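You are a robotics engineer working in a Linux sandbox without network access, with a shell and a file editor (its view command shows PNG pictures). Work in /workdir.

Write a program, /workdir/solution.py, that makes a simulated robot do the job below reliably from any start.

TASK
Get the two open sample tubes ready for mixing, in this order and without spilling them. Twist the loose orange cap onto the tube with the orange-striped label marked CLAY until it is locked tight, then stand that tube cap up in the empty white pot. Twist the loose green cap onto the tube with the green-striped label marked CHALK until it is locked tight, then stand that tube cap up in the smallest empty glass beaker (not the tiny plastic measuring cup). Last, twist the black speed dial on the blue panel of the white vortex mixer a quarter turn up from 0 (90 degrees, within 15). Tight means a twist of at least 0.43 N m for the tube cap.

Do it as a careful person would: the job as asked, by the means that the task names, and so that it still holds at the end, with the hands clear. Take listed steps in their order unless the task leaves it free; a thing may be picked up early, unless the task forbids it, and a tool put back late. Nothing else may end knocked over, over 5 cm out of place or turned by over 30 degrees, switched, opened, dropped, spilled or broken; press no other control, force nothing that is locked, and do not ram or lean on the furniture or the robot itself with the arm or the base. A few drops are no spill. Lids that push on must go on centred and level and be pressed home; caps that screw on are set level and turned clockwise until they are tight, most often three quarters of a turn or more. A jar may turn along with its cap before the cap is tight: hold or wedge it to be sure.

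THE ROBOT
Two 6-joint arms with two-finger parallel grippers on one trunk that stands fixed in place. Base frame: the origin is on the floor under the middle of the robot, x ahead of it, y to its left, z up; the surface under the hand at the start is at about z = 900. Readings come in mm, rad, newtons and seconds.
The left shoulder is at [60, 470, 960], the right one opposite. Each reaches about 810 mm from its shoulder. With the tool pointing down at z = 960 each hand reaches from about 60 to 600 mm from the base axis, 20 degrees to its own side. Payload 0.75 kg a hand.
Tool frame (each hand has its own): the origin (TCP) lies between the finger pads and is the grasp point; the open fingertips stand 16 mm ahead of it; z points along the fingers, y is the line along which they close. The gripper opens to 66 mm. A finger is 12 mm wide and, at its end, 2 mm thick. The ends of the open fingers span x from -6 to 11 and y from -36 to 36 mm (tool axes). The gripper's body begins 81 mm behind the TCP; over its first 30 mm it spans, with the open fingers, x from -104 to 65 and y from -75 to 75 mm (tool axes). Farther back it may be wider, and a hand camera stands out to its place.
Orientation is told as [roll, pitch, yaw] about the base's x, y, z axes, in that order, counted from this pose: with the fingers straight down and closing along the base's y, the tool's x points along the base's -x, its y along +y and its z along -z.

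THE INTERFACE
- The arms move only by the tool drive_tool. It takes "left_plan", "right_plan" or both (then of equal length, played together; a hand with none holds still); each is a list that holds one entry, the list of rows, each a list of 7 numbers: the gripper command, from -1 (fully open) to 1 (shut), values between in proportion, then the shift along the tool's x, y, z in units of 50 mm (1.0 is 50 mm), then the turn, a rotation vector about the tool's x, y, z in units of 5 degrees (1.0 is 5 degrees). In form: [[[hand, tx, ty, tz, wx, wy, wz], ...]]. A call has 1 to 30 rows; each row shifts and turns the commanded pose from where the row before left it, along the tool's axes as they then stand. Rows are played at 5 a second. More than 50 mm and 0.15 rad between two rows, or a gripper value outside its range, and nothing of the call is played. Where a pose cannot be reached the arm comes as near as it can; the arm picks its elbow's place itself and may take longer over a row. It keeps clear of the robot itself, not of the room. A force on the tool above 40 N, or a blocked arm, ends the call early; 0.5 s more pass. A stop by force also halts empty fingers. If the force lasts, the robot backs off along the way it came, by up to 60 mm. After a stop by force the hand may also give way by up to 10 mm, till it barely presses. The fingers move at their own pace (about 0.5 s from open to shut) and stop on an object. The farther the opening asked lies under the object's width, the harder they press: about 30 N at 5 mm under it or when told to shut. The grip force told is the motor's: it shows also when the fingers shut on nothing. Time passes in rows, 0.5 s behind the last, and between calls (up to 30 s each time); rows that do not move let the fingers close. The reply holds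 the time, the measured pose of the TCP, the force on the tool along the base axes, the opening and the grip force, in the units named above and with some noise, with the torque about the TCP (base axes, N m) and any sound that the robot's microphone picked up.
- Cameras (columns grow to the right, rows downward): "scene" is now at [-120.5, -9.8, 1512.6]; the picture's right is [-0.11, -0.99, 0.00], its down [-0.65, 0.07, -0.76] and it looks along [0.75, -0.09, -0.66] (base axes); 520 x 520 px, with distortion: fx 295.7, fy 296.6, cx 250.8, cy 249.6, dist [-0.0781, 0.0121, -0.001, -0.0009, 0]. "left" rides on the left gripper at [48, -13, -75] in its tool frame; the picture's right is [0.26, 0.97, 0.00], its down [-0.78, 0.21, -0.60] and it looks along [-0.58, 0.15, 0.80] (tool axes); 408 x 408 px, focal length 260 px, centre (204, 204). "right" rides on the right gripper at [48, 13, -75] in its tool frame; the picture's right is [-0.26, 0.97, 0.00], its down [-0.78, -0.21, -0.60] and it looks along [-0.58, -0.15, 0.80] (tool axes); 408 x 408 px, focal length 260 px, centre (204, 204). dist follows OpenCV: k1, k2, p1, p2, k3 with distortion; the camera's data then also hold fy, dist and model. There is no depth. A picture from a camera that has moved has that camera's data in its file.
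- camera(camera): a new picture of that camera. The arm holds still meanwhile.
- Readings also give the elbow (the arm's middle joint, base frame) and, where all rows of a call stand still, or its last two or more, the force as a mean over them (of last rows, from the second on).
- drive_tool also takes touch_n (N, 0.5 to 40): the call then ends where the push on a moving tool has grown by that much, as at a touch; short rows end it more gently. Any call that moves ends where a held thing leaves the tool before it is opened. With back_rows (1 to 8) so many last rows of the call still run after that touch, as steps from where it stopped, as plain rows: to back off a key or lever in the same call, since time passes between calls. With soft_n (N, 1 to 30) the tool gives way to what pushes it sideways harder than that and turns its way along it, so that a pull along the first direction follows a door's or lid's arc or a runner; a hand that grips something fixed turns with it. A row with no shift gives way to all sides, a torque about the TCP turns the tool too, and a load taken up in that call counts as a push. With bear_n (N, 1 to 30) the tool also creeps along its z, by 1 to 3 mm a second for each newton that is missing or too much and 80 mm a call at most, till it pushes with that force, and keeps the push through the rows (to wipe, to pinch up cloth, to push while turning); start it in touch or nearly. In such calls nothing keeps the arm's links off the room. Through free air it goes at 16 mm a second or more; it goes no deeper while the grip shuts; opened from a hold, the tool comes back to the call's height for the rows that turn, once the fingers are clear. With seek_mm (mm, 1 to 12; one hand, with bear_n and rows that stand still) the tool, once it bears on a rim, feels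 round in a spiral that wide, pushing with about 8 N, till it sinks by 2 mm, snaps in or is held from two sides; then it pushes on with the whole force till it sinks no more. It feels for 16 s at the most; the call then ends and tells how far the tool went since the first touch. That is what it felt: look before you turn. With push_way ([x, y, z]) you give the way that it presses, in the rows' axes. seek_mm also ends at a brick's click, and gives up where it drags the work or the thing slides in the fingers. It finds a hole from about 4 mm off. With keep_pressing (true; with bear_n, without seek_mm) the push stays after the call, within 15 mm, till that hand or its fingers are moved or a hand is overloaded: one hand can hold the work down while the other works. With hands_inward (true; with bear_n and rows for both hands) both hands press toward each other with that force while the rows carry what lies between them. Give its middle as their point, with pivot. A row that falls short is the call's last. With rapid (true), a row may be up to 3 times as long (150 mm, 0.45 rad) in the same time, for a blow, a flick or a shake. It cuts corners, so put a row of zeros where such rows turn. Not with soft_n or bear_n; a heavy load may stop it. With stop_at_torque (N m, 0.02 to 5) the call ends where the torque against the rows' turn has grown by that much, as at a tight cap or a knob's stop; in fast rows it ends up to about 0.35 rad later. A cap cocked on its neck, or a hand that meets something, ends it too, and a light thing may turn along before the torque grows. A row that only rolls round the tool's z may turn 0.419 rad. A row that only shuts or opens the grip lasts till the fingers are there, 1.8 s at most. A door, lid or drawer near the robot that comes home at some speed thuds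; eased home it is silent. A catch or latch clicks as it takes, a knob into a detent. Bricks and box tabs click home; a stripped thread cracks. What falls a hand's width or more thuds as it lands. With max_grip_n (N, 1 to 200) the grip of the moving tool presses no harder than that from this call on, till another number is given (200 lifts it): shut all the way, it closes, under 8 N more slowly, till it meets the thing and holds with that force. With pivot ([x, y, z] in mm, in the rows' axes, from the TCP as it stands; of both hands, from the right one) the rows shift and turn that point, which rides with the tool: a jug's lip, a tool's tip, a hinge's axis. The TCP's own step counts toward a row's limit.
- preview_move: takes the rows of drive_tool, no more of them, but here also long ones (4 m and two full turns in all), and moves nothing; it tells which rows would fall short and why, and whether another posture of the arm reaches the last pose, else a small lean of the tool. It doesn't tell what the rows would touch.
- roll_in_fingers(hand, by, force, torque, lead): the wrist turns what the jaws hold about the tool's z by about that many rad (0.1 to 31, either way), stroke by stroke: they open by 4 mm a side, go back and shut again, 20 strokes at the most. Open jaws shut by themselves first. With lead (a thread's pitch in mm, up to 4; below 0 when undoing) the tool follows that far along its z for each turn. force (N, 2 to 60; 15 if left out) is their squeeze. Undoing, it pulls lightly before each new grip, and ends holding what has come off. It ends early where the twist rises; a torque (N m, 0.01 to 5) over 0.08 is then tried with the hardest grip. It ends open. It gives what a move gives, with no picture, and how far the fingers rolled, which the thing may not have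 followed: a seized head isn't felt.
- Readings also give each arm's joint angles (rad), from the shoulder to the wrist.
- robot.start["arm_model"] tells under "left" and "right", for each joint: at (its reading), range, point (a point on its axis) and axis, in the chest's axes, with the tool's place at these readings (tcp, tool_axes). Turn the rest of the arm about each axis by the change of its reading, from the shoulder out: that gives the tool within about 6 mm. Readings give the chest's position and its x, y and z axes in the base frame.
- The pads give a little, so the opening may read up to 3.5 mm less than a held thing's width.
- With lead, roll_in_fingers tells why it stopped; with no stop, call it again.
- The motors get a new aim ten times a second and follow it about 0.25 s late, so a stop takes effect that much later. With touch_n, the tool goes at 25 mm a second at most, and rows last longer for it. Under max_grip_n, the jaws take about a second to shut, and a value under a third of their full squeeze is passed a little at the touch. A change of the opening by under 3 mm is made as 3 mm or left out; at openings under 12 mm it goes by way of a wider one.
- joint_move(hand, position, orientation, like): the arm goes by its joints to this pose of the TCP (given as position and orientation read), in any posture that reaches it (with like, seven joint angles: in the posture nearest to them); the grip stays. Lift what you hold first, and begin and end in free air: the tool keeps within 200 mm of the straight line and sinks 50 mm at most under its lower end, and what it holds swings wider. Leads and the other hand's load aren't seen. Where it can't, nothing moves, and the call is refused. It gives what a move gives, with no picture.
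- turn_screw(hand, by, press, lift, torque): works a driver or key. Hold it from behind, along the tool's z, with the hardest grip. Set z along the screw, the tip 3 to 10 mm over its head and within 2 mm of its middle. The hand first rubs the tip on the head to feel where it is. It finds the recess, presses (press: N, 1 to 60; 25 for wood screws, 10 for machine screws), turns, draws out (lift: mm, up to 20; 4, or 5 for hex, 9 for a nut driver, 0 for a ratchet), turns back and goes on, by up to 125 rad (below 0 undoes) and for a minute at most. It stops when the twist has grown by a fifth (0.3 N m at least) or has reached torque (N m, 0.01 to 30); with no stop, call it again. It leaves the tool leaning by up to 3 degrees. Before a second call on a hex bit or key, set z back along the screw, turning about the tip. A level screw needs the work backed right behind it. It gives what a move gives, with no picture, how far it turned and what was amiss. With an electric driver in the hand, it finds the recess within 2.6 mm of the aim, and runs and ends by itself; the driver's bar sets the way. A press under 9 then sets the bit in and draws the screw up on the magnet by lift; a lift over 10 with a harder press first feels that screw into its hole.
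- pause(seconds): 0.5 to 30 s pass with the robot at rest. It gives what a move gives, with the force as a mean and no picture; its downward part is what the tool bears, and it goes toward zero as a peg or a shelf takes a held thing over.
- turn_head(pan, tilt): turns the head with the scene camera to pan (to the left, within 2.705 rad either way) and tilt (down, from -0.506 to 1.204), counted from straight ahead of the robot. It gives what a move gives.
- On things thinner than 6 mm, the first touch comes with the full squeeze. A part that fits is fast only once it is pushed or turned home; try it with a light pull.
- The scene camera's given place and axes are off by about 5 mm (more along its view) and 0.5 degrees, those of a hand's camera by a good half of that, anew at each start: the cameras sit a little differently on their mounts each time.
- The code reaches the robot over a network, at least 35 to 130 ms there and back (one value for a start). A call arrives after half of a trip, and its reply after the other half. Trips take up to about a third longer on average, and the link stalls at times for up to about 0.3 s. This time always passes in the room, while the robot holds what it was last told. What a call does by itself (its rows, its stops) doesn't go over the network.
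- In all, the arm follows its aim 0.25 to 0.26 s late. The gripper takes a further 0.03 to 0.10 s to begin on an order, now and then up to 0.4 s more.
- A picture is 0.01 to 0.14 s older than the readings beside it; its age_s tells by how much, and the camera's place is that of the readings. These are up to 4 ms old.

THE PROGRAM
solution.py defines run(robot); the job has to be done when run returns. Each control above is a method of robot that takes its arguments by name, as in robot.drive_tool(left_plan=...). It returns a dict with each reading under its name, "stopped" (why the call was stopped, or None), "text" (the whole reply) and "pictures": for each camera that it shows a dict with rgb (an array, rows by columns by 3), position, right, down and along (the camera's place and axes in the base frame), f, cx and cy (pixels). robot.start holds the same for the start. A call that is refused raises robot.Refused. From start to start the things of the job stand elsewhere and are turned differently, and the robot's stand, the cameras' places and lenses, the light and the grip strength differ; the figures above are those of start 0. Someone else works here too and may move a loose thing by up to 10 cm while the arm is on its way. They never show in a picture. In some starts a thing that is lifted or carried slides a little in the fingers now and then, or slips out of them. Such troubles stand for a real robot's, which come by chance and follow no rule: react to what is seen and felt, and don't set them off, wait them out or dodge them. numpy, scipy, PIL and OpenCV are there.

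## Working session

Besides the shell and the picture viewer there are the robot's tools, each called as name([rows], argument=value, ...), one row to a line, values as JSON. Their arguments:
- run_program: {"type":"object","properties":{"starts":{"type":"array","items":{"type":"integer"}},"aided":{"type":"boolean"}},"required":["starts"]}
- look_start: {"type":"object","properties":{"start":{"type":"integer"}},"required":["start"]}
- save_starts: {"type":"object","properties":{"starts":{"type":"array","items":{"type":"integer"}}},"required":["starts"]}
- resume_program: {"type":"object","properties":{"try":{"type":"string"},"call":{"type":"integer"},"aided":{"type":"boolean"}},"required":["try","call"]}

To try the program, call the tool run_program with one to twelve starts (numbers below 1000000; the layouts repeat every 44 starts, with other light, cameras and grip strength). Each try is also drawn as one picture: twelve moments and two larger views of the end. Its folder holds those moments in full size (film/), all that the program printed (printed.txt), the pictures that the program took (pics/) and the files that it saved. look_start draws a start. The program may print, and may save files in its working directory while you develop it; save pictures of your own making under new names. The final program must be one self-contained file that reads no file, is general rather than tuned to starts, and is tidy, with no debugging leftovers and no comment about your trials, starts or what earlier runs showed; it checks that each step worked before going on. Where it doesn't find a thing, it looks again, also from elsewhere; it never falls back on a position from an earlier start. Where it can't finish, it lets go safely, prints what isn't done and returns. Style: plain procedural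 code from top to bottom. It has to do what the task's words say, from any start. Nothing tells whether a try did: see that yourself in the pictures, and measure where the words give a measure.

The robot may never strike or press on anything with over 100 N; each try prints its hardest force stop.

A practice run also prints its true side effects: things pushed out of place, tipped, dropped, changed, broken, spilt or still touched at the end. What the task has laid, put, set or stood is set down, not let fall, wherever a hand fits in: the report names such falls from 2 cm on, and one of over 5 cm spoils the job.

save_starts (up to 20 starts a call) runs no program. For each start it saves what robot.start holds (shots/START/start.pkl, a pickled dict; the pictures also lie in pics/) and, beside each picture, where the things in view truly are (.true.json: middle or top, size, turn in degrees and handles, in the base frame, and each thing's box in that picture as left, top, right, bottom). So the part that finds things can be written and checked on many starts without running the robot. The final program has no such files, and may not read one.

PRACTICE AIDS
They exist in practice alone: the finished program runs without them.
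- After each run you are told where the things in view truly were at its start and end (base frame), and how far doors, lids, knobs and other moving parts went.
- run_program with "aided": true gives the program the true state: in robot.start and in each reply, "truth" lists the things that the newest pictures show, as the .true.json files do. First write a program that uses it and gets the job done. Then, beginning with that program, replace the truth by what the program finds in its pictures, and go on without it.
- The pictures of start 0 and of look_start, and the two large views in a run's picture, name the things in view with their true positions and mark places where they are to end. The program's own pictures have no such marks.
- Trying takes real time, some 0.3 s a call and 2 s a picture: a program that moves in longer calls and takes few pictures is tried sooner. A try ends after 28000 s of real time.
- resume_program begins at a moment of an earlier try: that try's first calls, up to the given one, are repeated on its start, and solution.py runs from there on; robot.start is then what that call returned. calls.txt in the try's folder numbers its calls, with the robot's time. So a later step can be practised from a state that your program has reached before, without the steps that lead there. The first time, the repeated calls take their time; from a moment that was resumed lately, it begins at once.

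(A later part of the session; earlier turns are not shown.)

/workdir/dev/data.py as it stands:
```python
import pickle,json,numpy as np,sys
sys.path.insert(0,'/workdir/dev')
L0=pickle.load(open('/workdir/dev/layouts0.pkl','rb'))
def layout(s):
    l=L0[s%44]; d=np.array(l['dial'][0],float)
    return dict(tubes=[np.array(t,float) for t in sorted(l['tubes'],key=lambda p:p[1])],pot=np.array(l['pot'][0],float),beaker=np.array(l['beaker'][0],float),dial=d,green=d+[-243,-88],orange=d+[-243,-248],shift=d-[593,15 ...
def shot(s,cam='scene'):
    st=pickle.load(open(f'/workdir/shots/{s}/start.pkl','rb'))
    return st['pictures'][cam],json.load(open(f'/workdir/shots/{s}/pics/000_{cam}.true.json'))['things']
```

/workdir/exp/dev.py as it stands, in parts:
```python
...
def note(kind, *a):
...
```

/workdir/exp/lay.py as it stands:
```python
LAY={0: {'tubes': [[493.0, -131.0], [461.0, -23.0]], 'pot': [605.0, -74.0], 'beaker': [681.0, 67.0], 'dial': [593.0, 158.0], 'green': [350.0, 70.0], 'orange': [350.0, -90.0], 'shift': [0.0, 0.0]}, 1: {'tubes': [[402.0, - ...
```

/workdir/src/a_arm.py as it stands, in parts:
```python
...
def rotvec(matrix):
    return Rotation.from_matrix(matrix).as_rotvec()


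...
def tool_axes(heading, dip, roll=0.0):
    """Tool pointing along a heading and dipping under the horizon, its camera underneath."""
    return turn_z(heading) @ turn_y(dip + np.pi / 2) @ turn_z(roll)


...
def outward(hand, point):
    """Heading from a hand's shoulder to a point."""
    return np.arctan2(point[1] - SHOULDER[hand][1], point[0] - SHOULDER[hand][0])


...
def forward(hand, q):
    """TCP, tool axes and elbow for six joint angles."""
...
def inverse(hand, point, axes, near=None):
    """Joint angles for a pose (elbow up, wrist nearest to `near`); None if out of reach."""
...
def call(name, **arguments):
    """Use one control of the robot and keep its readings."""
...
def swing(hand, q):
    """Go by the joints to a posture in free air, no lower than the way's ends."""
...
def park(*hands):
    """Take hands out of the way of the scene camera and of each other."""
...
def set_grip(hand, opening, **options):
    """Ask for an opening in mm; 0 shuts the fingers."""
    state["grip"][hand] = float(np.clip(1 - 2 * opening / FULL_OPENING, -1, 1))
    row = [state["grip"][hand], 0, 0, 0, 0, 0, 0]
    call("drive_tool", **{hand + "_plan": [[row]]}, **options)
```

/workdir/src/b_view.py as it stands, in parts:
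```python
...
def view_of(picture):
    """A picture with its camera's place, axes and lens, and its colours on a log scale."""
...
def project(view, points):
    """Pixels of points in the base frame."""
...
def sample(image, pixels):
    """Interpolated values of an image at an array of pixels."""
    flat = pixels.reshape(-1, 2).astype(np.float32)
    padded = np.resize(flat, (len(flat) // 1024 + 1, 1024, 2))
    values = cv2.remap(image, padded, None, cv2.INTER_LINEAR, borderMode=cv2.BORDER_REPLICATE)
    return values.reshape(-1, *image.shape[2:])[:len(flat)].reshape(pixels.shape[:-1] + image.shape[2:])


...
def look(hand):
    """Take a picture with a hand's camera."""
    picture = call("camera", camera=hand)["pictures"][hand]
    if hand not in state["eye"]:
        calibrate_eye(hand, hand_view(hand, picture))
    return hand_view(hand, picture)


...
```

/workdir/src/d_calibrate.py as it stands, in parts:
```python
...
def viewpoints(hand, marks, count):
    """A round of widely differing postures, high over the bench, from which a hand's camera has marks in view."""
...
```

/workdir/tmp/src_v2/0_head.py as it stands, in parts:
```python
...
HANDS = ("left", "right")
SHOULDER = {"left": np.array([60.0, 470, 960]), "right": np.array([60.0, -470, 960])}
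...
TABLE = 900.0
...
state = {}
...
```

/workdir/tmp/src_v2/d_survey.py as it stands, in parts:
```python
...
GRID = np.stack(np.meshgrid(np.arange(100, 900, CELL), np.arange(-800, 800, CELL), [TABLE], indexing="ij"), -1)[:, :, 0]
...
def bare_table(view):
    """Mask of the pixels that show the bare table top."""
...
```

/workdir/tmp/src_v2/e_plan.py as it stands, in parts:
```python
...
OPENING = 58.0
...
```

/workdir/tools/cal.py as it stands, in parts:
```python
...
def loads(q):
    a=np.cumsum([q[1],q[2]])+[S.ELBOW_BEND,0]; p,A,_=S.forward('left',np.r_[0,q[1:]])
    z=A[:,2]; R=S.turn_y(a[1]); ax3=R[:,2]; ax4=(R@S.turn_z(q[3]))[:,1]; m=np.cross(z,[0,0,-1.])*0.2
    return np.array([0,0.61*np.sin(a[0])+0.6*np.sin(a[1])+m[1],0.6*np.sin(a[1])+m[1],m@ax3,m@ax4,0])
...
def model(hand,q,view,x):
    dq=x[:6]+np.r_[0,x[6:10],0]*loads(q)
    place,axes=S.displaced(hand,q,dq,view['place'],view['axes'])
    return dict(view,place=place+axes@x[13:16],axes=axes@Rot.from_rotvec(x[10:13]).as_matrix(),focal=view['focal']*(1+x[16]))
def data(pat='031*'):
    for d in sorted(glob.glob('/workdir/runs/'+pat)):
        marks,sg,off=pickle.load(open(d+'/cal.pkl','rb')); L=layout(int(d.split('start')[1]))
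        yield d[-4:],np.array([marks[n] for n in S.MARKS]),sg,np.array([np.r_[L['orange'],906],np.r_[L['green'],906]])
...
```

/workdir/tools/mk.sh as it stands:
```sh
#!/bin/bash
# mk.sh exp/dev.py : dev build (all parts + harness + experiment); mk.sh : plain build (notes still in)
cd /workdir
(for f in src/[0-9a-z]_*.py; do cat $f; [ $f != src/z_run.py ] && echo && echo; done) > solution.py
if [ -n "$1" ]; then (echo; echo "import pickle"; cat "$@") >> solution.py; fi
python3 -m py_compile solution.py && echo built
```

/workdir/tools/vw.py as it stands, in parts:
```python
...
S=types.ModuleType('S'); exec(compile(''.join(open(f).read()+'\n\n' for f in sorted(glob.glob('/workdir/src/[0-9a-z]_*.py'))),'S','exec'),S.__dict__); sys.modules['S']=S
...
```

```bash
cd /workdir && cat src/f_steps.py src/z_run.py src/y_note.py
```

```text
# ---------------------------------------------------------------- taking and putting
# Each hand's readings are off in their own way, so a hand acts only on what it has measured itself.

LEVEL = np.zeros(2)
WIDTHS = {"cap": (31, 37.5), "tube": (16, 29.5), "capped tube": (31, 37.5), "dial": (21, 29)}


def levelled(target, tip):
    """The pose to ask of a hand that is truly tipped against its readings."""
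    return target[0], turn(np.r_[tip, 0], -1) @ target[1]


def measure(hand, name, guess, reach, tip, shape=None):
    """Where a hand's camera finds a thing's foot, and how the hand is truly tipped."""
    view, shape = look(hand), shape or form(name)
    score, foot, tip = fit_upright(view, SHAPES[shape], guess, reach, tip)
    note("measure", shape, view, score, foot, tip, guess)
    if score < SURE[shape]:
        del state["places"][name]
        raise Trouble(f"the {name} isn't where it was")
    return foot, tip


def holds(hand, name):
    return WIDTHS[form(name)][0] < gap(hand) < WIDTHS[form(name)][1]


def grip(hand, name):
    set_grip(hand, 0)
    note("grip", name, hand, gap(hand))
    if not holds(hand, name):
        raise Trouble(f"the {hand} hand didn't get hold of the {name}")


def release(hand, back=55):
    """Open a hand and draw it back along its fingers."""
    set_grip(hand, OPENING)
    point, axes = pose(hand)
    move(hand, point - back * axes[:, 2] + 8 * UP, within=6)


def touch_down(hand, target):
    """Lower a hand toward a pose and feel for what bears it there, in short steps."""
    follow(hand, line(pose(hand), (target[0] + 7 * UP, target[1]), 10))
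    for _ in range(8):
        height = pose(hand)[0][2]
        follow(hand, [(at_height(target[0], height - 4), target[1])])
        if pose(hand)[0][2] > height - 1.6 and height < target[0][2] + 9:
            note("down", pose(hand)[0] - target[0])
            return
    raise Trouble(f"the {hand} hand finds nothing to stand on")


def close_in(name, stance, tip=LEVEL):
    """Bring an open hand round a thing, measuring it on the way; gives its foot and the hand's tipping."""
    hand, foot = stance[0], state["places"][name] + (-1.5 if form(name) == "cap" else 3) * UP
    go_to(hand, *levelled(reach_route(name, stance, foot)[0], tip))
    foot, tip = measure(hand, name, foot, 30, tip)
    move(hand, *levelled(reach_route(name, stance, foot)[1], tip), within=4)
    foot, tip = measure(hand, name, foot, 10, tip)
    move(hand, *levelled(reach_route(name, stance, foot)[2], tip))
    return foot, tip


def carry(hand, name, route, trail):
    """Move a held thing through poses, which are added to its trail."""
    for target in route:
        trail.append(pose(hand))
        move(hand, *target, within=2.5, step=20)
        if not holds(hand, name):
            raise Trouble(f"the {name} slipped out of the fingers")


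def give_up(hand, name, trail):
    """Take a held thing back the way it came and let go; forget where a lost thing was."""
    if trail and holds(hand, name):
        for target in trail[:0:-1]:
            move(hand, *target, within=3, step=20)
        touch_down(hand, trail[0])
    else:
        state["places"].pop(name, None)
    release(hand)


def shift(name, stance, spot):
    """Carry a thing low over the table to a spot."""
    hand, trail = stance[0], []
    foot, tip = close_in(name, stance)
    goal = foot + spot - state["places"][name]
    try:
        grip(hand, name)
        carry(hand, name, [levelled(grasp_pose(name, stance, end, lift=18), tip) for end in (foot, goal)], trail)
        touch_down(hand, levelled(grasp_pose(name, stance, goal), tip))
    except Trouble:
        give_up(hand, name, trail)
        raise
    release(hand)
    rise(hand)
    settle(name, spot)


def settle(name, place):
    """Note where the robot itself has put a thing."""
    state["places"][name] = place
    state["looks"].pop(name, None)


def prepare(plan, *names):
    """Survey and plan a step, first carrying things to where the plan wants them."""
    for _ in range(4):
        survey()
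        errand, *stances = plan(*names)
        note("stances", errand, stances)
        if not errand:
            return stances
        shift(*errand)
    raise Trouble(f"found no good place for the {names[0]}")


# ---------------------------------------------------------------- capping

CAP_AHEAD = 18.5        # from the TCP to the lower edge of a held cap
FIRST_ROLL, LAST_ROLL = -2.75, 2.85
TIGHT = 0.56            # N m as read, which includes about 0.09 of the wrist's friction


def roll_by(hand, angle, pace, **options):
    """Turn a hand clockwise about its fingers' axis; gives why it was stopped."""
    count = min(int(abs(angle) / pace) + 1, 30)
    row = [state["grip"][hand], 0, 0, 0, 0, 0, np.degrees(angle / count) / 5]
    stopped = call("drive_tool", **{hand + "_plan": [[row] * count]}, **options)["stopped"]
    if options:
        slacken(hand)
    return stopped


def twist(hand):
    """The torque with which a hand that points down turns clockwise."""
    return state["reading"][hand + "_ft_torque"][2]


def sight_from_above(hand, tube):
    """Measure a tube with the hand that will cap it, in nearly the posture for that."""
    place = state["places"][tube]
    axes = axes_at((hand, 0, np.pi / 2, 0), place)
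    go_to(hand, at_height(place, 1080) + 90 * axes[:, 0], axes)
    return measure(hand, tube, place + 3 * UP, 30, LEVEL)


def over_tube(hand, foot, tip, height, roll):
    return levelled((foot + (height + CAP_AHEAD) * UP, axes_at((hand, 0, np.pi / 2, roll), foot)), tip)


def stand_by(hand, foot, tip):
    """Wait high up beside a tube, wound back for twisting."""
    aside = foot + 90 * unit(at_height(foot - SHOULDER[other(hand)], 0))
    swing(hand, posture(hand, *over_tube(hand, aside, tip, 170, FIRST_ROLL)))


def seen_at(view, shape, guess, reach, doubt):
    """Place and axis of a thing as they seem to a camera."""
    score, foot, tip = fit_upright(view, SHAPES[shape], guess, reach, height_doubt=doubt)
    note("measure", shape, view, score, foot, tip, guess)
    if score < SURE[shape]:
        raise Trouble(f"can't make out the {shape}")
    return (value[0] for value in apparent(view, np.r_[foot, tip][None]))


def hold_tube(tube, stance, cap_height):
    """Grip a tube from the side. The cap right above it shows where to look for its faint outline."""
    hand, tip = stance[0], LEVEL
    mark, _ = seen_at(look(hand), "cap from below", state["places"][tube] + cap_height * UP, 35, 6)
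    foot = at_height(mark, TABLE + 4)
    for back, reach in ((25, 8), (0, 5)):
        foot, tip = measure(hand, tube, foot, reach, tip, "side of tube")
        move(hand, *levelled(hold_pose(stance, foot, back), tip), within=3 if back else 1.2)
    set_grip(hand, 0)
    note("grip", tube, gap(hand))
    if not 20 < gap(hand) < 29:
        raise Trouble(f"the {hand} hand didn't get hold of the {tube}")
    return foot


def seat_cap(cap, capper, holder, foot):
    """Steer a held cap onto a held tube by the holding hand's camera."""
    foot, axis = seen_at(look(holder), "rim", foot, 4, 2.5)
    rim = foot + RIM * axis
    guess, reach = rim + 12 * UP, 12
    for height in (8, 4, 2, -11) * 4:
        start, axes = pose(capper)
        if not holds(capper, cap):
            raise Trouble(f"the {cap} slipped out of the fingers")
        place, cap_axis = seen_at(look(holder), "cap from below", guess, reach, 0.5 * reach)
        note("offset", place - rim, cap_axis - axis, start, gap(capper))
        if place[2] < rim[2] - 3.5:
            return
        follow(capper, line((start, axes), (start + rim - place + height * UP, axes), 4))
        guess, reach = place + pose(capper)[0] - start, 5
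    raise Trouble(f"the {cap} won't go over the tube's mouth")


def wind_back(hand, name):
    """Take a new grip on a cap, wound back for more twisting."""
    set_grip(hand, 46)
    roll_by(hand, FIRST_ROLL + 1 - joints(hand)[5], 0.4)
    grip(hand, name)


def run_down(cap, capper):
    """Spin a seated cap down its thread until it resists."""
    for _ in range(3):
        stopped = roll_by(capper, LAST_ROLL - joints(capper)[5], 0.17, bear_n=4, stop_at_torque=0.14)
        note("run", stopped, joints(capper)[5], twist(capper), pose(capper)[0], gap(capper))
        if stopped:
            return
        wind_back(capper, cap)
    raise Trouble(f"the {cap} turns without catching its thread")


def tighten(tube, cap, capper, holder):
    """Hold the tube deep in the fingers and twist its cap in small steps until it is tight."""
    set_grip(holder, 40)
    point, axes = pose(holder)
    move(holder, point + 14 * unit(at_height(axes[:, 2], 0)), axes, within=2)
    set_grip(holder, 0)
    note("deep", gap(holder))
    for step in range(24):
        if joints(capper)[5] > LAST_ROLL:
            wind_back(capper, cap)
        roll_by(capper, np.clip((TIGHT - twist(capper)) / 1.5, 0.04, 0.15), 0.04, bear_n=10 + step // 2)
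        note("tight", joints(capper)[5], twist(capper), gap(capper), gap(holder), pose(capper)[0])
        if twist(capper) >= TIGHT:
            return
    raise Trouble(f"the {cap} doesn't get tight")


def screw_on(tube, cap):
    """Twist a cap onto a tube with one hand while the other holds the tube."""
    hold, fetch = prepare(plan_capping, tube, cap)
    holder, capper, trail = hold[0], other(hold[0]), []
    foot, tip = sight_from_above(capper, tube)
    if fetch:
        rise(capper)
        cap_foot, cap_tip = close_in(cap, fetch, tip)
    try:
        if fetch:
            grip(capper, cap)
            carry(capper, cap, [reach_route(cap, fetch, cap_foot + 15 * UP)[0]], trail)
            home = joints(capper)
        stand_by(capper, foot, tip)
        go_to(holder, *hold_pose(hold, state["places"][tube] + 3 * UP, 65, 12))
        standoff = pose(holder)
        try:
            move(capper, *over_tube(capper, foot, tip, RIM + 35, FIRST_ROLL), within=2)
            held_foot = hold_tube(tube, hold, RIM + 35 if fetch else CAP_SEAT)
            move(capper, *over_tube(capper, foot, tip, RIM + 12 if fetch else CAP_SEAT, FIRST_ROLL), within=2)
            if fetch:
                seat_cap(cap, capper, holder, held_foot)
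                state["capped"].add(tube)
                state["done"].add(cap)
                del state["places"][cap], state["looks"][tube], trail[:]
            else:
                grip(capper, cap)
            run_down(cap, capper)
            tighten(tube, cap, capper, holder)
        finally:
            if not trail:
                set_grip(capper, OPENING)
            move(capper, *over_tube(capper, foot, tip, RIM + 45, joints(capper)[5]), within=8)
            set_grip(holder, OPENING)
            move(holder, *standoff, within=8)
            stand_by(capper, foot, tip)
            rise(holder)
            park(holder)
    except Trouble:
        if trail:
            if holds(capper, cap):
                swing(capper, home)
            give_up(capper, cap, trail)
        raise


# ---------------------------------------------------------------- standing a tube in a vessel

def stand_in(tube, vessel):
    """Carry a capped tube to a vessel and stand it on the vessel's floor."""
    take, lift, put = prepare(plan_delivery, tube, vessel)
    hand, target, trail = put[0], state["places"][vessel] + 3 * UP, []
    go_to(hand, *deliver_route(tube, put, vessel, target)[0])
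    target, put_tip = measure(hand, vessel, target, 30, LEVEL)
    move(hand, *levelled(deliver_route(tube, put, vessel, target)[1], put_tip), within=3)
    target, put_tip = measure(hand, vessel, target, 10, put_tip)
    rise(hand)
    foot, tip = close_in(tube, take)
    above, down = (levelled(pose, put_tip) for pose in deliver_route(tube, put, vessel, target)[1:3])
    try:
        grip(hand, tube)
        carry(hand, tube, [levelled(grasp_pose(tube, take, foot, lift=lift), tip),
                           levelled(grasp_pose(tube, put, target, lift=lift), put_tip), above], trail)
        note("picture", look(hand))
        trail.append(above)
        for depth in (18, 32):
            follow(hand, line(pose(hand), (above[0] - depth * UP, above[1]), 8))
        note("entered", pose(hand)[0] - above[0])
        if pose(hand)[0][2] > above[0][2] - 26:
            raise Trouble(f"the {tube} doesn't go into the {vessel}")
        touch_down(hand, down)
    except Trouble:
        give_up(hand, tube, trail)
        raise
    release(hand, 45)
    view = look(hand)
    for shape, guess in ((vessel, target), ("cap", target + (CAP_SEAT + 4) * UP)):
        note("measure", shape, view, *fit_upright(view, SHAPES[shape], guess, 12, put_tip, 0.02), guess)
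    rise(hand)
    settle(tube, state["places"][vessel] + 5 * UP)
    state["done"] |= {tube, vessel}


# ---------------------------------------------------------------- the dial

def read_dial(hand, place, reach):
    """The dial's place as a hand measures it, and how far its pointer has turned clockwise from the top."""
    view = look(hand)
    score, face, tip = fit_upright(view, SHAPES["dial"], place + DIAL_HEIGHT * UP, reach, tip_doubt=0.03, axis=-PANEL[2])
    note("measure", "dial", view, score, face, tip, place + DIAL_HEIGHT * UP)
    if score < SURE["dial"]:
        del state["places"]["dial"]
        raise Trouble("the dial isn't where it was")
    face = apparent(view, np.r_[face, tip][None])[0][0]
    angles = np.radians(np.arange(-90, 270))
    rays = np.c_[-np.sin(angles), np.cos(angles)] @ PANEL[:2]
    light = sample(np.exp(view["grey"]), project(view, face + np.arange(5, 11.1, 0.5)[:, None, None] * rays)).mean(0)
    angle = angles[np.convolve(np.tile(light, 3), np.hanning(21), "same")[360:720].argmax()]
    note("pointer", np.degrees(angle))
    return face - DIAL_HEIGHT * UP, angle


def set_dial():
    """Twist the dial until its pointer shows a quarter turn."""
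    survey()
    angle = 0.0
    for _ in range(6):
        stance, stroke = plan_dial(DIAL_TURN - angle)
        note("stances", stance, stroke)
        hand, place = stance[0], state["places"]["dial"]
        park(other(hand))
        go_to(hand, *dial_pose(stance, place, 120))
        place, _ = read_dial(hand, place, 30)
        move(hand, *dial_pose(stance, place, 45), within=3)
        place, angle = read_dial(hand, place, 10)
        stroke = np.clip(DIAL_TURN - angle, min(stroke, 0) - 0.1, max(stroke, 0) + 0.1)
        move(hand, *dial_pose(stance, place))
        try:
            grip(hand, "dial")
            follow(hand, [dial_pose(stance, place, 0, share * stroke) for share in np.linspace(0, 1, 20)[1:]])
        finally:
            release(hand, 45)
        _, angle = read_dial(hand, place, 10)
        rise(hand)
        if abs(angle - DIAL_TURN) < 0.12:
            return
    raise Trouble("the dial doesn't come to a quarter turn")
# ---------------------------------------------------------------- the job

def attempt(step, *arguments):
    """Run a step; gives whether it worked."""
    try:
        step(*arguments)
        return True
    except Trouble as trouble:
        print(f"{step.__name__}: {trouble}")
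        return False


def stand_clear(hand):
    if hand not in state["parked"]:
        set_grip(hand, OPENING)
        attempt(rise, hand)
        park(hand)


def run(robot):
    state.update(robot=robot, reading=robot.start, places={}, looks={},
                 capped=set(), done=set(), parked=set(), calibrated=set(),
                 grip=dict.fromkeys(HANDS, -1.0), way={hand: np.zeros(6) for hand in HANDS},
                 eye={hand: np.zeros(3) for hand in HANDS})
    call("turn_head", pan=0, tilt=0.75)
    for hand in HANDS:
        set_grip(hand, OPENING)
    steps = []
    for tube, cap, vessel in JOBS:
        steps += [(f"the {cap} isn't tight on the {tube}", screw_on, tube, cap),
                  (f"the {tube} doesn't stand in the {vessel}", stand_in, tube, vessel)]
    steps.append(("the dial isn't set", set_dial))
    failures = 0
    while steps and failures < 5:
        if attempt(*steps[0][1:]):
            steps, failures = steps[1:], 0
        else:
            failures += 1
        for hand in HANDS:
            attempt(stand_clear, hand)
    print("Not done: " + "; ".join(step[0] for step in steps) if steps else "Done.")
def note(*a): pass
```

```bash
cd /workdir && cat exp/dev.py exp/e7.py tools/cal.py tools/vw.py; ls runs | tail -30; ls tools exp dev
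```

```text
import os, traceback
_run, _n = run, [0]
def _fmt(x):
    if isinstance(x, dict): return ''
    if isinstance(x, np.ndarray): return np.array2string(x, precision=3 if abs(x).max() <= 1 else 1, suppress_small=True, separator=',', max_line_width=999).replace(' ', '').replace('\n', '')
    if isinstance(x, (float, np.floating)): return '%.2f' % x
    if isinstance(x, (tuple, list)): return '(' + ' '.join(map(_fmt, x)) + ')'
    return str(x)[:90]
_views = []
def note(kind, *a):
    tag = ''
    views = [x for x in a if isinstance(x, dict)]
    if views:
        v = views[0]; _n[0] += 1; tag = '#%d' % _n[0]
        im = np.clip(np.exp(v['colours']) - 12, 0, 255).astype(np.uint8)[..., ::-1].copy()
        _views.append((_n[0], kind, [x for x in a if not isinstance(x, dict)], dict({k: x for k, x in v.items() if k not in ('colours', 'grey', 'open')}, rgb=im[..., ::-1].copy(), open=v['open'].astype(np.uint8)), {k: x for k, x in state['reading'].items() if k not in ('pictures', 'text')}))
        if kind == 'measure':
            for p in outline(v, SHAPES[a[0]], a[3][None], a[4][None]).reshape(-1, 2)[::2]:
                if 0 <= p[0] < 407 and 0 <= p[1] < 407: im[int(round(p[1])), int(round(p[0]))] = (0, 0, 255)
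        if kind == 'survey':
            for nm, p in state['places'].items(): cv2.drawMarker(im, tuple(int(x) for x in project(v, p)), (0, 0, 255), 0, 6)
            a = [nm[:5] + _fmt(np.round(p[:2])) for nm, p in state['places'].items()]
        os.makedirs('dbg', exist_ok=True); cv2.imwrite('dbg/%d.png' % _n[0], im)
    with open('dbg.txt', 'a') as f: f.write('%d/%.0f %s%s %s\n' % (state['robot'].count, state['reading']['clock'], kind, tag, ' '.join(map(_fmt, a))))
class Counter:
    def __init__(s, r): s.r, s.start, s.Refused, s.count, s.log = r, r.start, r.Refused, 0, []
    def __getattr__(s, n):
        def f(**k):
            r = getattr(s.r, n)(**k); s.count += 1
            s.log.append((n, k, {a: b for a, b in r.items() if a != 'pictures'}))
            if n != 'camera':
                x = [l for l in r['text'].split('\n') if l and not l.startswith(('left_', 'right_', 'chest', 'head', 'clock')) and 'joints allow' not in l]
                if x or r['stopped']: note('reply', n, r['stopped'], *x)
            return r
        return f
def attempt(step, *arguments):
    if step not in (stand_clear, rise):
        note('STEP', step.__name__, arguments)
        pickle.dump({k: v for k, v in state.items() if k not in ('robot', 'reading')}, open('state_%d.pkl' % state['robot'].count, 'wb'))
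    try:
        step(*arguments); return True
    except (Trouble, state['robot'].Refused) as trouble:
        note('TROUBLE', step.__name__, str(trouble)); print(step.__name__, str(trouble)[:150]); return False
_follow, _moves = follow, []
def follow(hand, poses, **o):
    q0, w0, p0 = joints(hand), state['way'][hand].copy(), pose(hand)
    r = _follow(hand, poses, **o)
    _moves.append((state['robot'].count, hand, p0, poses[-1], pose(hand), w0, state['way'][hand].copy(), q0, len(poses), r))
    return r
def run(robot):
    c = Counter(robot)
    try: _run(c)
    except Exception: note('CRASH'); print(traceback.format_exc()[-900:])
    finally: pickle.dump(_views, open('views.pkl', 'wb')); pickle.dump(_moves, open('moves.pkl', 'wb')); pickle.dump(c.log, open('log.pkl', 'wb'))
def _run(robot):
    L = LAY[int(os.getcwd().split('start')[-1]) % 44]
    state.update(robot=robot, reading=robot.start, places={}, looks={}, capped=set(), done=set(), parked=set(), eye={},
                 grip=dict.fromkeys(HANDS, -1.0), way={hand: np.zeros(6) for hand in HANDS}, offsets={hand: np.zeros(6) for hand in HANDS})
    call("turn_head", pan=0, tilt=0.75)
    for hand in HANDS: set_grip(hand, OPENING)
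    park(*HANDS)
    scene = view_of(call("camera", camera="scene")["pictures"]["scene"]); bare = bare_table(scene)
    state["edge"] = GRID[np.argmax(sample(bare, project(scene, GRID[:, 100:220])).mean(1) > 0.5), 0, 0]
    for n in MARKS: state['places'][n] = leads_in(scene, n)[0][1]
    marks = dict(state['places'])
    calibrate_arms(9)
    pickle.dump((marks, state['sightings'], state['offsets']), open('cal.pkl', 'wb'))
    print('caps off', [np.round(state['places'][n][:2] - L[n.split()[0]], 1) for n in MARKS])
    for n, p in (('CLAY tube', L['tubes'][0]), ('CHALK tube', L['tubes'][1]), ('pot', L['pot']), ('beaker', L['beaker'])):
        state['places'][n] = np.r_[p, TABLE]
    state["clutter"] = cKDTree(map_clutter(scene, bare))
    def pic(h, tag, name): note('data', tag, look(h), name, h, state['offsets'][h])
    for h in HANDS:
        for name in ('CLAY tube', 'CHALK tube', 'pot', 'beaker'):
            P = state['places'][name]; sp = span(h, P); side = 1 if h == 'left' else -1
            try:
                if 'tube' not in name:
                    if sp <= span(other(h), P):
                        A = tool_axes(outward(h, P) + 0.3 * side, 0.6, np.pi)
                        go_to(h, at_height(P, 1135) - 165 * unit(at_height(A[:, 2], 0)), A); pic(h, 'slant', name); rise(h)
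                    continue
                if sp < 560:
                    A = tool_axes(outward(h, P), np.pi / 2)
                    go_to(h, at_height(P, 1080) + 90 * A[:, 0], A); pic(h, 'low', name); rise(h)
                if 480 < sp < 790:
                    others = things_but(name)
                    st, c = cheapest([(h, v, HOLD_DIP, 0.0) for v in (0.0,) + VEERS], lambda s: cramp(room(h, [hold_pose(s, P, 75, 12), hold_pose(s, P, 30)], others)))
                    if c < HOPELESS:
                        go_to(h, *hold_pose((h, st[1], 0.8, 0.0), P, 100, 60)); pic(h, 'A', name); rise(h)
                        go_to(h, *hold_pose(st, P, 65, 12)); pic(h, 'C', name)
                        move(h, *hold_pose(st, P, 25), within=3); pic(h, 'E', name)
                        move(h, *hold_pose(st, P), within=1.2); pic(h, 'F', name)
                        set_grip(h, 0); pic(h, 'G', name); note('gap', gap(h)); set_grip(h, OPENING)
                        move(h, *hold_pose(st, P, 65, 12), within=8); rise(h)
            except Trouble as e:
                print(h, name, e); rise(h)
        park(h)
import sys; sys.path.insert(0,'/workdir/tools')
from vw import *
from data import layout
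from scipy.optimize import least_squares
from scipy.spatial.transform import Rotation as Rot
S.state.update(offsets={h:np.zeros(6) for h in S.HANDS},eye={})
def loads(q):
    a=np.cumsum([q[1],q[2]])+[S.ELBOW_BEND,0]; p,A,_=S.forward('left',np.r_[0,q[1:]])
    z=A[:,2]; R=S.turn_y(a[1]); ax3=R[:,2]; ax4=(R@S.turn_z(q[3]))[:,1]; m=np.cross(z,[0,0,-1.])*0.2
    return np.array([0,0.61*np.sin(a[0])+0.6*np.sin(a[1])+m[1],0.6*np.sin(a[1])+m[1],m@ax3,m@ax4,0])
names=['d%d'%i for i in range(6)]+['f1','f2','f3','f4','cx','cy','cz','tx','ty','tz','foc']
def model(hand,q,view,x):
    dq=x[:6]+np.r_[0,x[6:10],0]*loads(q)
    place,axes=S.displaced(hand,q,dq,view['place'],view['axes'])
    return dict(view,place=place+axes@x[13:16],axes=axes@Rot.from_rotvec(x[10:13]).as_matrix(),focal=view['focal']*(1+x[16]))
def data(pat='031*'):
    for d in sorted(glob.glob('/workdir/runs/'+pat)):
        marks,sg,off=pickle.load(open(d+'/cal.pkl','rb')); L=layout(int(d.split('start')[1]))
        yield d[-4:],np.array([marks[n] for n in S.MARKS]),sg,np.array([np.r_[L['orange'],906],np.r_[L['green'],906]])
if __name__=='__main__':
  base=[.03,.03,.03,.07,.07,.07]; z=1e-6
  for nm,sig in (('joints',base+[z]*11),('flex',base+[.03,.03,.1,.1]+[z]*7),('mount',base+[z]*4+[.006]*3+[2]*3+[z]),('flex+mount',base+[.03,.03,.1,.1]+[.006]*3+[2]*3+[z]),('all',base+[.03,.03,.1,.1]+[.006]*3+[2]*3+[.02])):
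    sig=np.array(sig); print(nm); tot=[]
    for s,marks,sg,T in data():
      for h in S.HANDS:
        O=[o for o in sg if o[0]==h]
        res=lambda x:np.concatenate([S.project(model(h,q,v,x*sig),T[n])-p for _,q,v,n,p in O])
        x=least_squares(lambda x:np.r_[res(x)/0.6,x],np.zeros(17),loss='soft_l1').x; X=x*sig; tot.append(res(x).std())
        if nm in('flex+mount','all'): print('  ',s,h[0],len(O),'rms %.2f'%res(x).std(),np.degrees(X[:13]),X[13:16],'%.3f'%X[16])
    print('  rms',np.round(tot,2).tolist())
import sys,pickle,glob,cv2,numpy as np,time
sys.path.insert(0,'/workdir'); sys.path.insert(0,'/workdir/dev')
import importlib.util,subprocess,types
S=types.ModuleType('S'); exec(compile(''.join(open(f).read()+'\n\n' for f in sorted(glob.glob('/workdir/src/[0-9a-z]_*.py'))),'S','exec'),S.__dict__); sys.modules['S']=S
np.set_printoptions(precision=1,suppress=True,linewidth=180)
def rebuild(v):
    v=dict(v); v['colours']=np.log(v['rgb'].astype(np.float32)+12); v['grey']=v['colours'].mean(2); v['open']=v['open'].astype(np.float32); return v
def views(pattern,kind=None,shape=None):
    for d in sorted(sum((glob.glob('/workdir/runs/'+p) for p in pattern.split()),[])):
        try: L=pickle.load(open(d+'/views.pkl','rb'))
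        except Exception: continue
        for n,k,a,v,rd in L:
            if (kind is None or k in kind) and (shape is None or (a and a[0]==shape)): yield d.split('/')[-1],n,a,rebuild(v),rd
def draw(v,shape=None,foot=None,tip=None,text='',axis=None):
    im=v['rgb'][...,::-1].copy()
    if shape is not None:
        f,ax=S.apparent(v,np.r_[foot,tip][None],S.UP if axis is None else axis)
        for p in S.outline(v,S.SHAPES[shape] if isinstance(shape,str) else shape,f,ax).reshape(-1,2):
            if 0<=p[0]<407 and 0<=p[1]<407: im[int(round(p[1])),int(round(p[0]))]=(255,0,255)
    cv2.putText(im,text,(3,12),0,.45,(0,0,255),1); return im
def grid(ims,cols,out='/workdir/tmp/a.png',scale=1):
    ims=[cv2.resize(i,None,fx=scale,fy=scale,interpolation=cv2.INTER_CUBIC if scale>1 else cv2.INTER_AREA) for i in ims]
    while len(ims)%cols: ims.append(ims[0]*0)
    cv2.imwrite(out,np.vstack([np.hstack(ims[i:i+cols]) for i in range(0,len(ims),cols)]))
024_start15
024_start2
024_start22
024_start23
024_start29
024_start30
024_start35
024_start39
024_start43
024_start6
025_start42
026_start42
027_start42
028_start42
029_start1001
029_start1002
029_start1003
029_start1004
030_start1001
030_start1002
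030_start1004
030_start1010
030_start1013
030_start1017
030_start1020
030_start1025
031_start1001
031_start1003
031_start1004
031_start1020
dev:
__pycache__
capfit.py
data.py
harness.py
kin.py
layouts0.pkl
layouts_raw.pkl
manh.py
mock.py

exp:
common.py
dev.py
e1.py
e2.py
e3.py
e4.py
e5.py
e6.py
e7.py
lay.py
p1.py

tools:
cal.py
camerr.py
cmpfit.py
ev2.py
evalbare.py
evalfit.py
evalplan.py
evalsurvey.py
evalsurvey2.py
fit30.py
layouts.py
meanpatch.py
mk.sh
mont.py
pics.py
sagfit.py
scenemean.py
shapefit.py
showbad.py
showshots.py
summ.py
t1.py
t2.py
t3.py
tagpics.py
taufit.py
tipfit.py
tips.py
unwrap.py
vw.py
zoomtube.py
```

```bash
cd /workdir && cat > tools/cal2.py <<'EOF'
import sys; sys.path.insert(0,'/workdir/tools')
from cal import *
base=[.025,.02,.025,.06,.05,.05]; z=1e-6
def fit(sg,marks,sig,px,common=7,own=2.5,fix=None):
    sig=np.array(sig)
    def unpack(x):
        X={h:x[17*i:17*i+17]*sig for i,h in enumerate(S.HANDS)}
        P=marks+np.c_[x[34:36]*common+x[36:40].reshape(2,2)*own,[6,6]] if fix is None else fix
        return X,P
    def res(x):
        X,P=unpack(x)
        return np.concatenate([S.project(model(h,q,v,X[h]),P[n])-p for h,q,v,n,p in sg])
    x=least_squares(lambda x:np.r_[res(x)/px,x],np.zeros(40),loss='soft_l1').x
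    f=least_squares(lambda x:np.r_[res(x)/px,x],x,loss='cauchy',f_scale=2); x=f.x
    cov=np.linalg.inv(f.jac.T@f.jac)
    return *unpack(x),res(x).std(),np.sqrt(np.diag(cov))[34:36]*common
def tcp(h,X,p,A):
    q=S.inverse(h,p,A); a,B,_=S.forward(h,q+X[:6]+np.r_[0,X[6:10],0]*loads(q)); return a,B
if __name__=='__main__':
  full=base+[.03,.03,.1,.1]+[.006]*3+[2]*3+[z]
  for s,marks,sg,T in data():
    print(s,'scene err',(marks-T)[:,:2].ravel(),[sum(o[0]==h for o in sg) for h in S.HANDS])
    R,_,_,_=fit(sg,marks,full,0.5,fix=T)
    for nm,sig,px in (('joints',base+[z]*11,1.5),('mount',base+[z]*4+[.005]*3+[2]*3+[z],0.6),('mount.3',base+[z]*4+[.005]*3+[2]*3+[z],0.3),('full',full,0.5)):
        X,P,rms,sd=fit(sg,marks,sig,px); out=[]
        for h in S.HANDS:
            p=np.array([430,-100*np.sign(S.SHOULDER[h][1]),968.]); A=S.tool_axes(S.outward(h,p),0.08)
            a,B=tcp(h,X[h],p,A); b,C=tcp(h,R[h],p,A); out+=[a-b,np.degrees(np.linalg.norm(S.rotvec(B@C.T))).round(1)]
        print('   %-8s rms %.2f'%(nm,rms),(P-T)[:,:2].ravel(),'sd',sd,'hold',*out)
EOF
time python3 tools/cal2.py
```

```text
1001 scene err [9. 0. 9. 0.] [11, 18]
   joints   rms 0.75 [-6.3  6.6 -9.   9. ] sd [3.2 2.5] hold [ 2.9  8.2 -3.9] 2.1 [-7.8  4.7  4.6] 0.9
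   mount    rms 0.38 [ -9.9   5.9 -13.1   6.5] sd [2.5 2. ] hold [-1.5  5.4 -6.7] 2.1 [-13.    7.6   0.3] 1.2
   mount.3  rms 0.43 [-10.3   5.9 -13.8   6.3] sd [2.2 1.8] hold [-2.4  4.6 -7.1] 2.2 [-13.6   7.9  -0. ] 1.3
   full     rms 0.27 [-7.2  5.4 -9.8  6.7] sd [2.6 2.2] hold [ 1.1  6.1 -3.1] 1.8 [-10.4   6.4   3.1] 1.0
1003 scene err [4.  7.5 4.  5. ] [18, 18]
   joints   rms 0.92 [ 8.2 -0.4  6.6  0.9] sd [2.6 2.6] hold [4.9 3.9 3.5] 0.7 [ 7.4 -1.8  3. ] 1.2
   mount    rms 0.14 [1.9 2.1 0.4 2. ] sd [2.1 2.1] hold [ 2.1  1.9 -0.8] 0.3 [ 0.2  2.3 -0.5] 0.4
   mount.3  rms 0.13 [1.8 2.1 0.3 2. ] sd [1.9 1.9] hold [ 2.1  1.8 -0.9] 0.3 [ 0.   2.5 -0.7] 0.4
   full     rms 0.13 [1.7 2.1 0.2 2.1] sd [2.  2.1] hold [ 2.1  2.  -1.1] 0.4 [-0.2  2.5 -0.2] 0.4
1004 scene err [-5.   7.5 -5.   7.5] [18, 17]
   joints   rms 0.50 [1.4 0.9 0.  0.3] sd [2.6 2.2] hold [ 1.8  1.8 -3.5] 0.4 [-0.1  1.4  0.5] 0.3
   mount    rms 0.33 [-0.5  0.8 -1.9  0.2] sd [2.  1.9] hold [ 0.9  0.5 -5.3] 0.6 [-0.9  1.5 -0.3] 0.2
   mount.3  rms 0.35 [-0.5  0.8 -1.8  0.3] sd [1.9 1.8] hold [ 0.9  0.1 -5.5] 0.5 [-0.8  1.3 -0.1] 0.1
   full     rms 0.22 [-2.4  1.4 -3.8  0.6] sd [2.1 2.1] hold [-1.5  0.8 -4.7] 0.6 [-3.6  2.3 -2.4] 0.4
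1020 scene err [5.  7.5 5.  7.5] [18, 18]
   joints   rms 0.69 [10.8  1.6  8.3  2.2] sd [2.6 2.2] hold [9.6 6.5 3.1] 1.0 [ 4.6  3.2 -2.7] 1.4
   mount    rms 0.44 [9.5 2.7 6.8 2.1] sd [2.1 1.9] hold [ 9.3  5.5 -0.3] 1.0 [ 3.6  3.7 -3.4] 1.5
   mount.3  rms 0.53 [10.4  3.1  7.4  2.4] sd [2.  1.8] hold [10.2  6.1 -0.2] 1.0 [ 3.6  4.3 -3.2] 1.6
   full     rms 0.27 [5.5 1.5 3.7 0.7] sd [2.2 2.1] hold [5.3 2.9 0. ] 0.6 [ 3.   1.5 -2.1] 0.7
real	5m47.641s
user	6m33.016s
sys	0m0.295s
```

```bash
cd /workdir && cat > exp/e8.py <<'EOF'
def _run(robot):
    L = LAY[int(os.getcwd().split('start')[-1]) % 44]
    state.update(robot=robot, reading=robot.start, places={}, looks={}, capped=set(), done=set(), parked=set(), eye={},
                 grip=dict.fromkeys(HANDS, -1.0), way={hand: np.zeros(6) for hand in HANDS}, offsets={hand: np.zeros(6) for hand in HANDS})
    call("turn_head", pan=0, tilt=0.75)
    for hand in HANDS: set_grip(hand, OPENING)
    park(*HANDS)
    marks = np.array([np.r_[L['orange'], TABLE], np.r_[L['green'], TABLE]])
    scene = view_of(call("camera", camera="scene")["pictures"]["scene"]); bare = bare_table(scene)
    state["edge"] = GRID[np.argmax(sample(bare, project(scene, GRID[:, 100:220])).mean(1) > 0.5), 0, 0]
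    for h in HANDS:
        qs = viewpoints(h, marks, 26)
        tour = [qs.pop(0)]
        while qs:
            k = int(np.argmin([abs((q - tour[-1]) * [4, 4, 3, 1.5, 1.5, 1]).max() for q in qs])); tour.append(qs.pop(k))
        for q in tour:
            state["parked"].discard(h)
            try: swing(h, q)
            except Trouble as e: print(e)
            note('data', 'cal', look(h), h, state['way'][h].copy(), dict_eye(h))
        park(h)
def dict_eye(h): return state['eye'].get(h, np.zeros(3))
EOF
tools/mk.sh exp/dev.py exp/lay.py exp/e8.py; python3 - <<'EOF'
import pickle,numpy as np
np.set_printoptions(precision=2,suppress=True,linewidth=200)
for s in ('1020','1004'):
    L=pickle.load(open('/workdir/runs/031_start%s/log.pkl'%s,'rb')); k=0
    for i,(n,a,r) in enumerate(L):
        if n=='drive_tool' and (r['stopped'] or 'reach' in r['text']):
            h='left' if 'left_plan' in a else 'right'; k+=1
            if k<5: print(s,i,h,len(a[h+'_plan'][0]),str(r['stopped'])[:60],np.delete(r[h+'_joint angles'],2),np.array(r[h+'_ft_force']),np.array(r[h+'_position']),[l[:230] for l in r['text'].split('\n') if 'reach' in l])
EOF
```

```text
built
1020 49 left 9 stopped in row 4 (left hand): the force on the tool passed i [ 0.93  0.81  0.56  0.27  1.05 -0.45] [-20.9  27.2 -10.2] [ 434.2 -102.9 1036.5] []
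1020 50 left 8 stopped in row 3 (left hand): the force on the tool passed i [ 0.93  0.79  0.58  0.27  1.04 -0.45] [-16.2  19.2  -6.9] [ 433.  -101.7 1048.4] []
1004 51 left 12 None [ 1.32  0.56  0.87  0.25  0.03 -0.23] [ 17.3 -25.2   5.3] [ 233.4 -213.7 1246.6] ["left hand out of reach, approached as far as the arm can: row 8 (row 8: the arm can't take that pose from this posture; short by 8.0 mm and 0.07 rad)"]
1004 52 left 12 None [ 1.32  0.56  0.89  0.25  0.02 -0.23] [ 16.5 -24.7   4.6] [ 234.8 -213.8 1242. ] ["left hand out of reach, approached as far as the arm can: row 1 (row 1: the arm can't take that pose from this posture; short by 29.0 mm and 0.07 rad)"]
1004 53 left 11 None [ 1.32  0.56  0.89  0.23  0.02 -0.21] [ 15.6 -24.5   3.9] [ 234.8 -213.7 1242.1] ["left hand out of reach, approached as far as the arm can: row 1 (row 1: the arm can't take that pose from this posture; short by 17.0 mm and 0.07 rad)"]
1004 54 left 11 None [ 1.32  0.55  0.9   0.24  0.01 -0.22] [ 16.3 -25.3   4.8] [ 235.3 -212.6 1241. ] ["left hand out of reach, approached as far as the arm can: row 1 (row 1: the arm can't take that pose from this posture; short by 17.0 mm and 0.07 rad)"]
```

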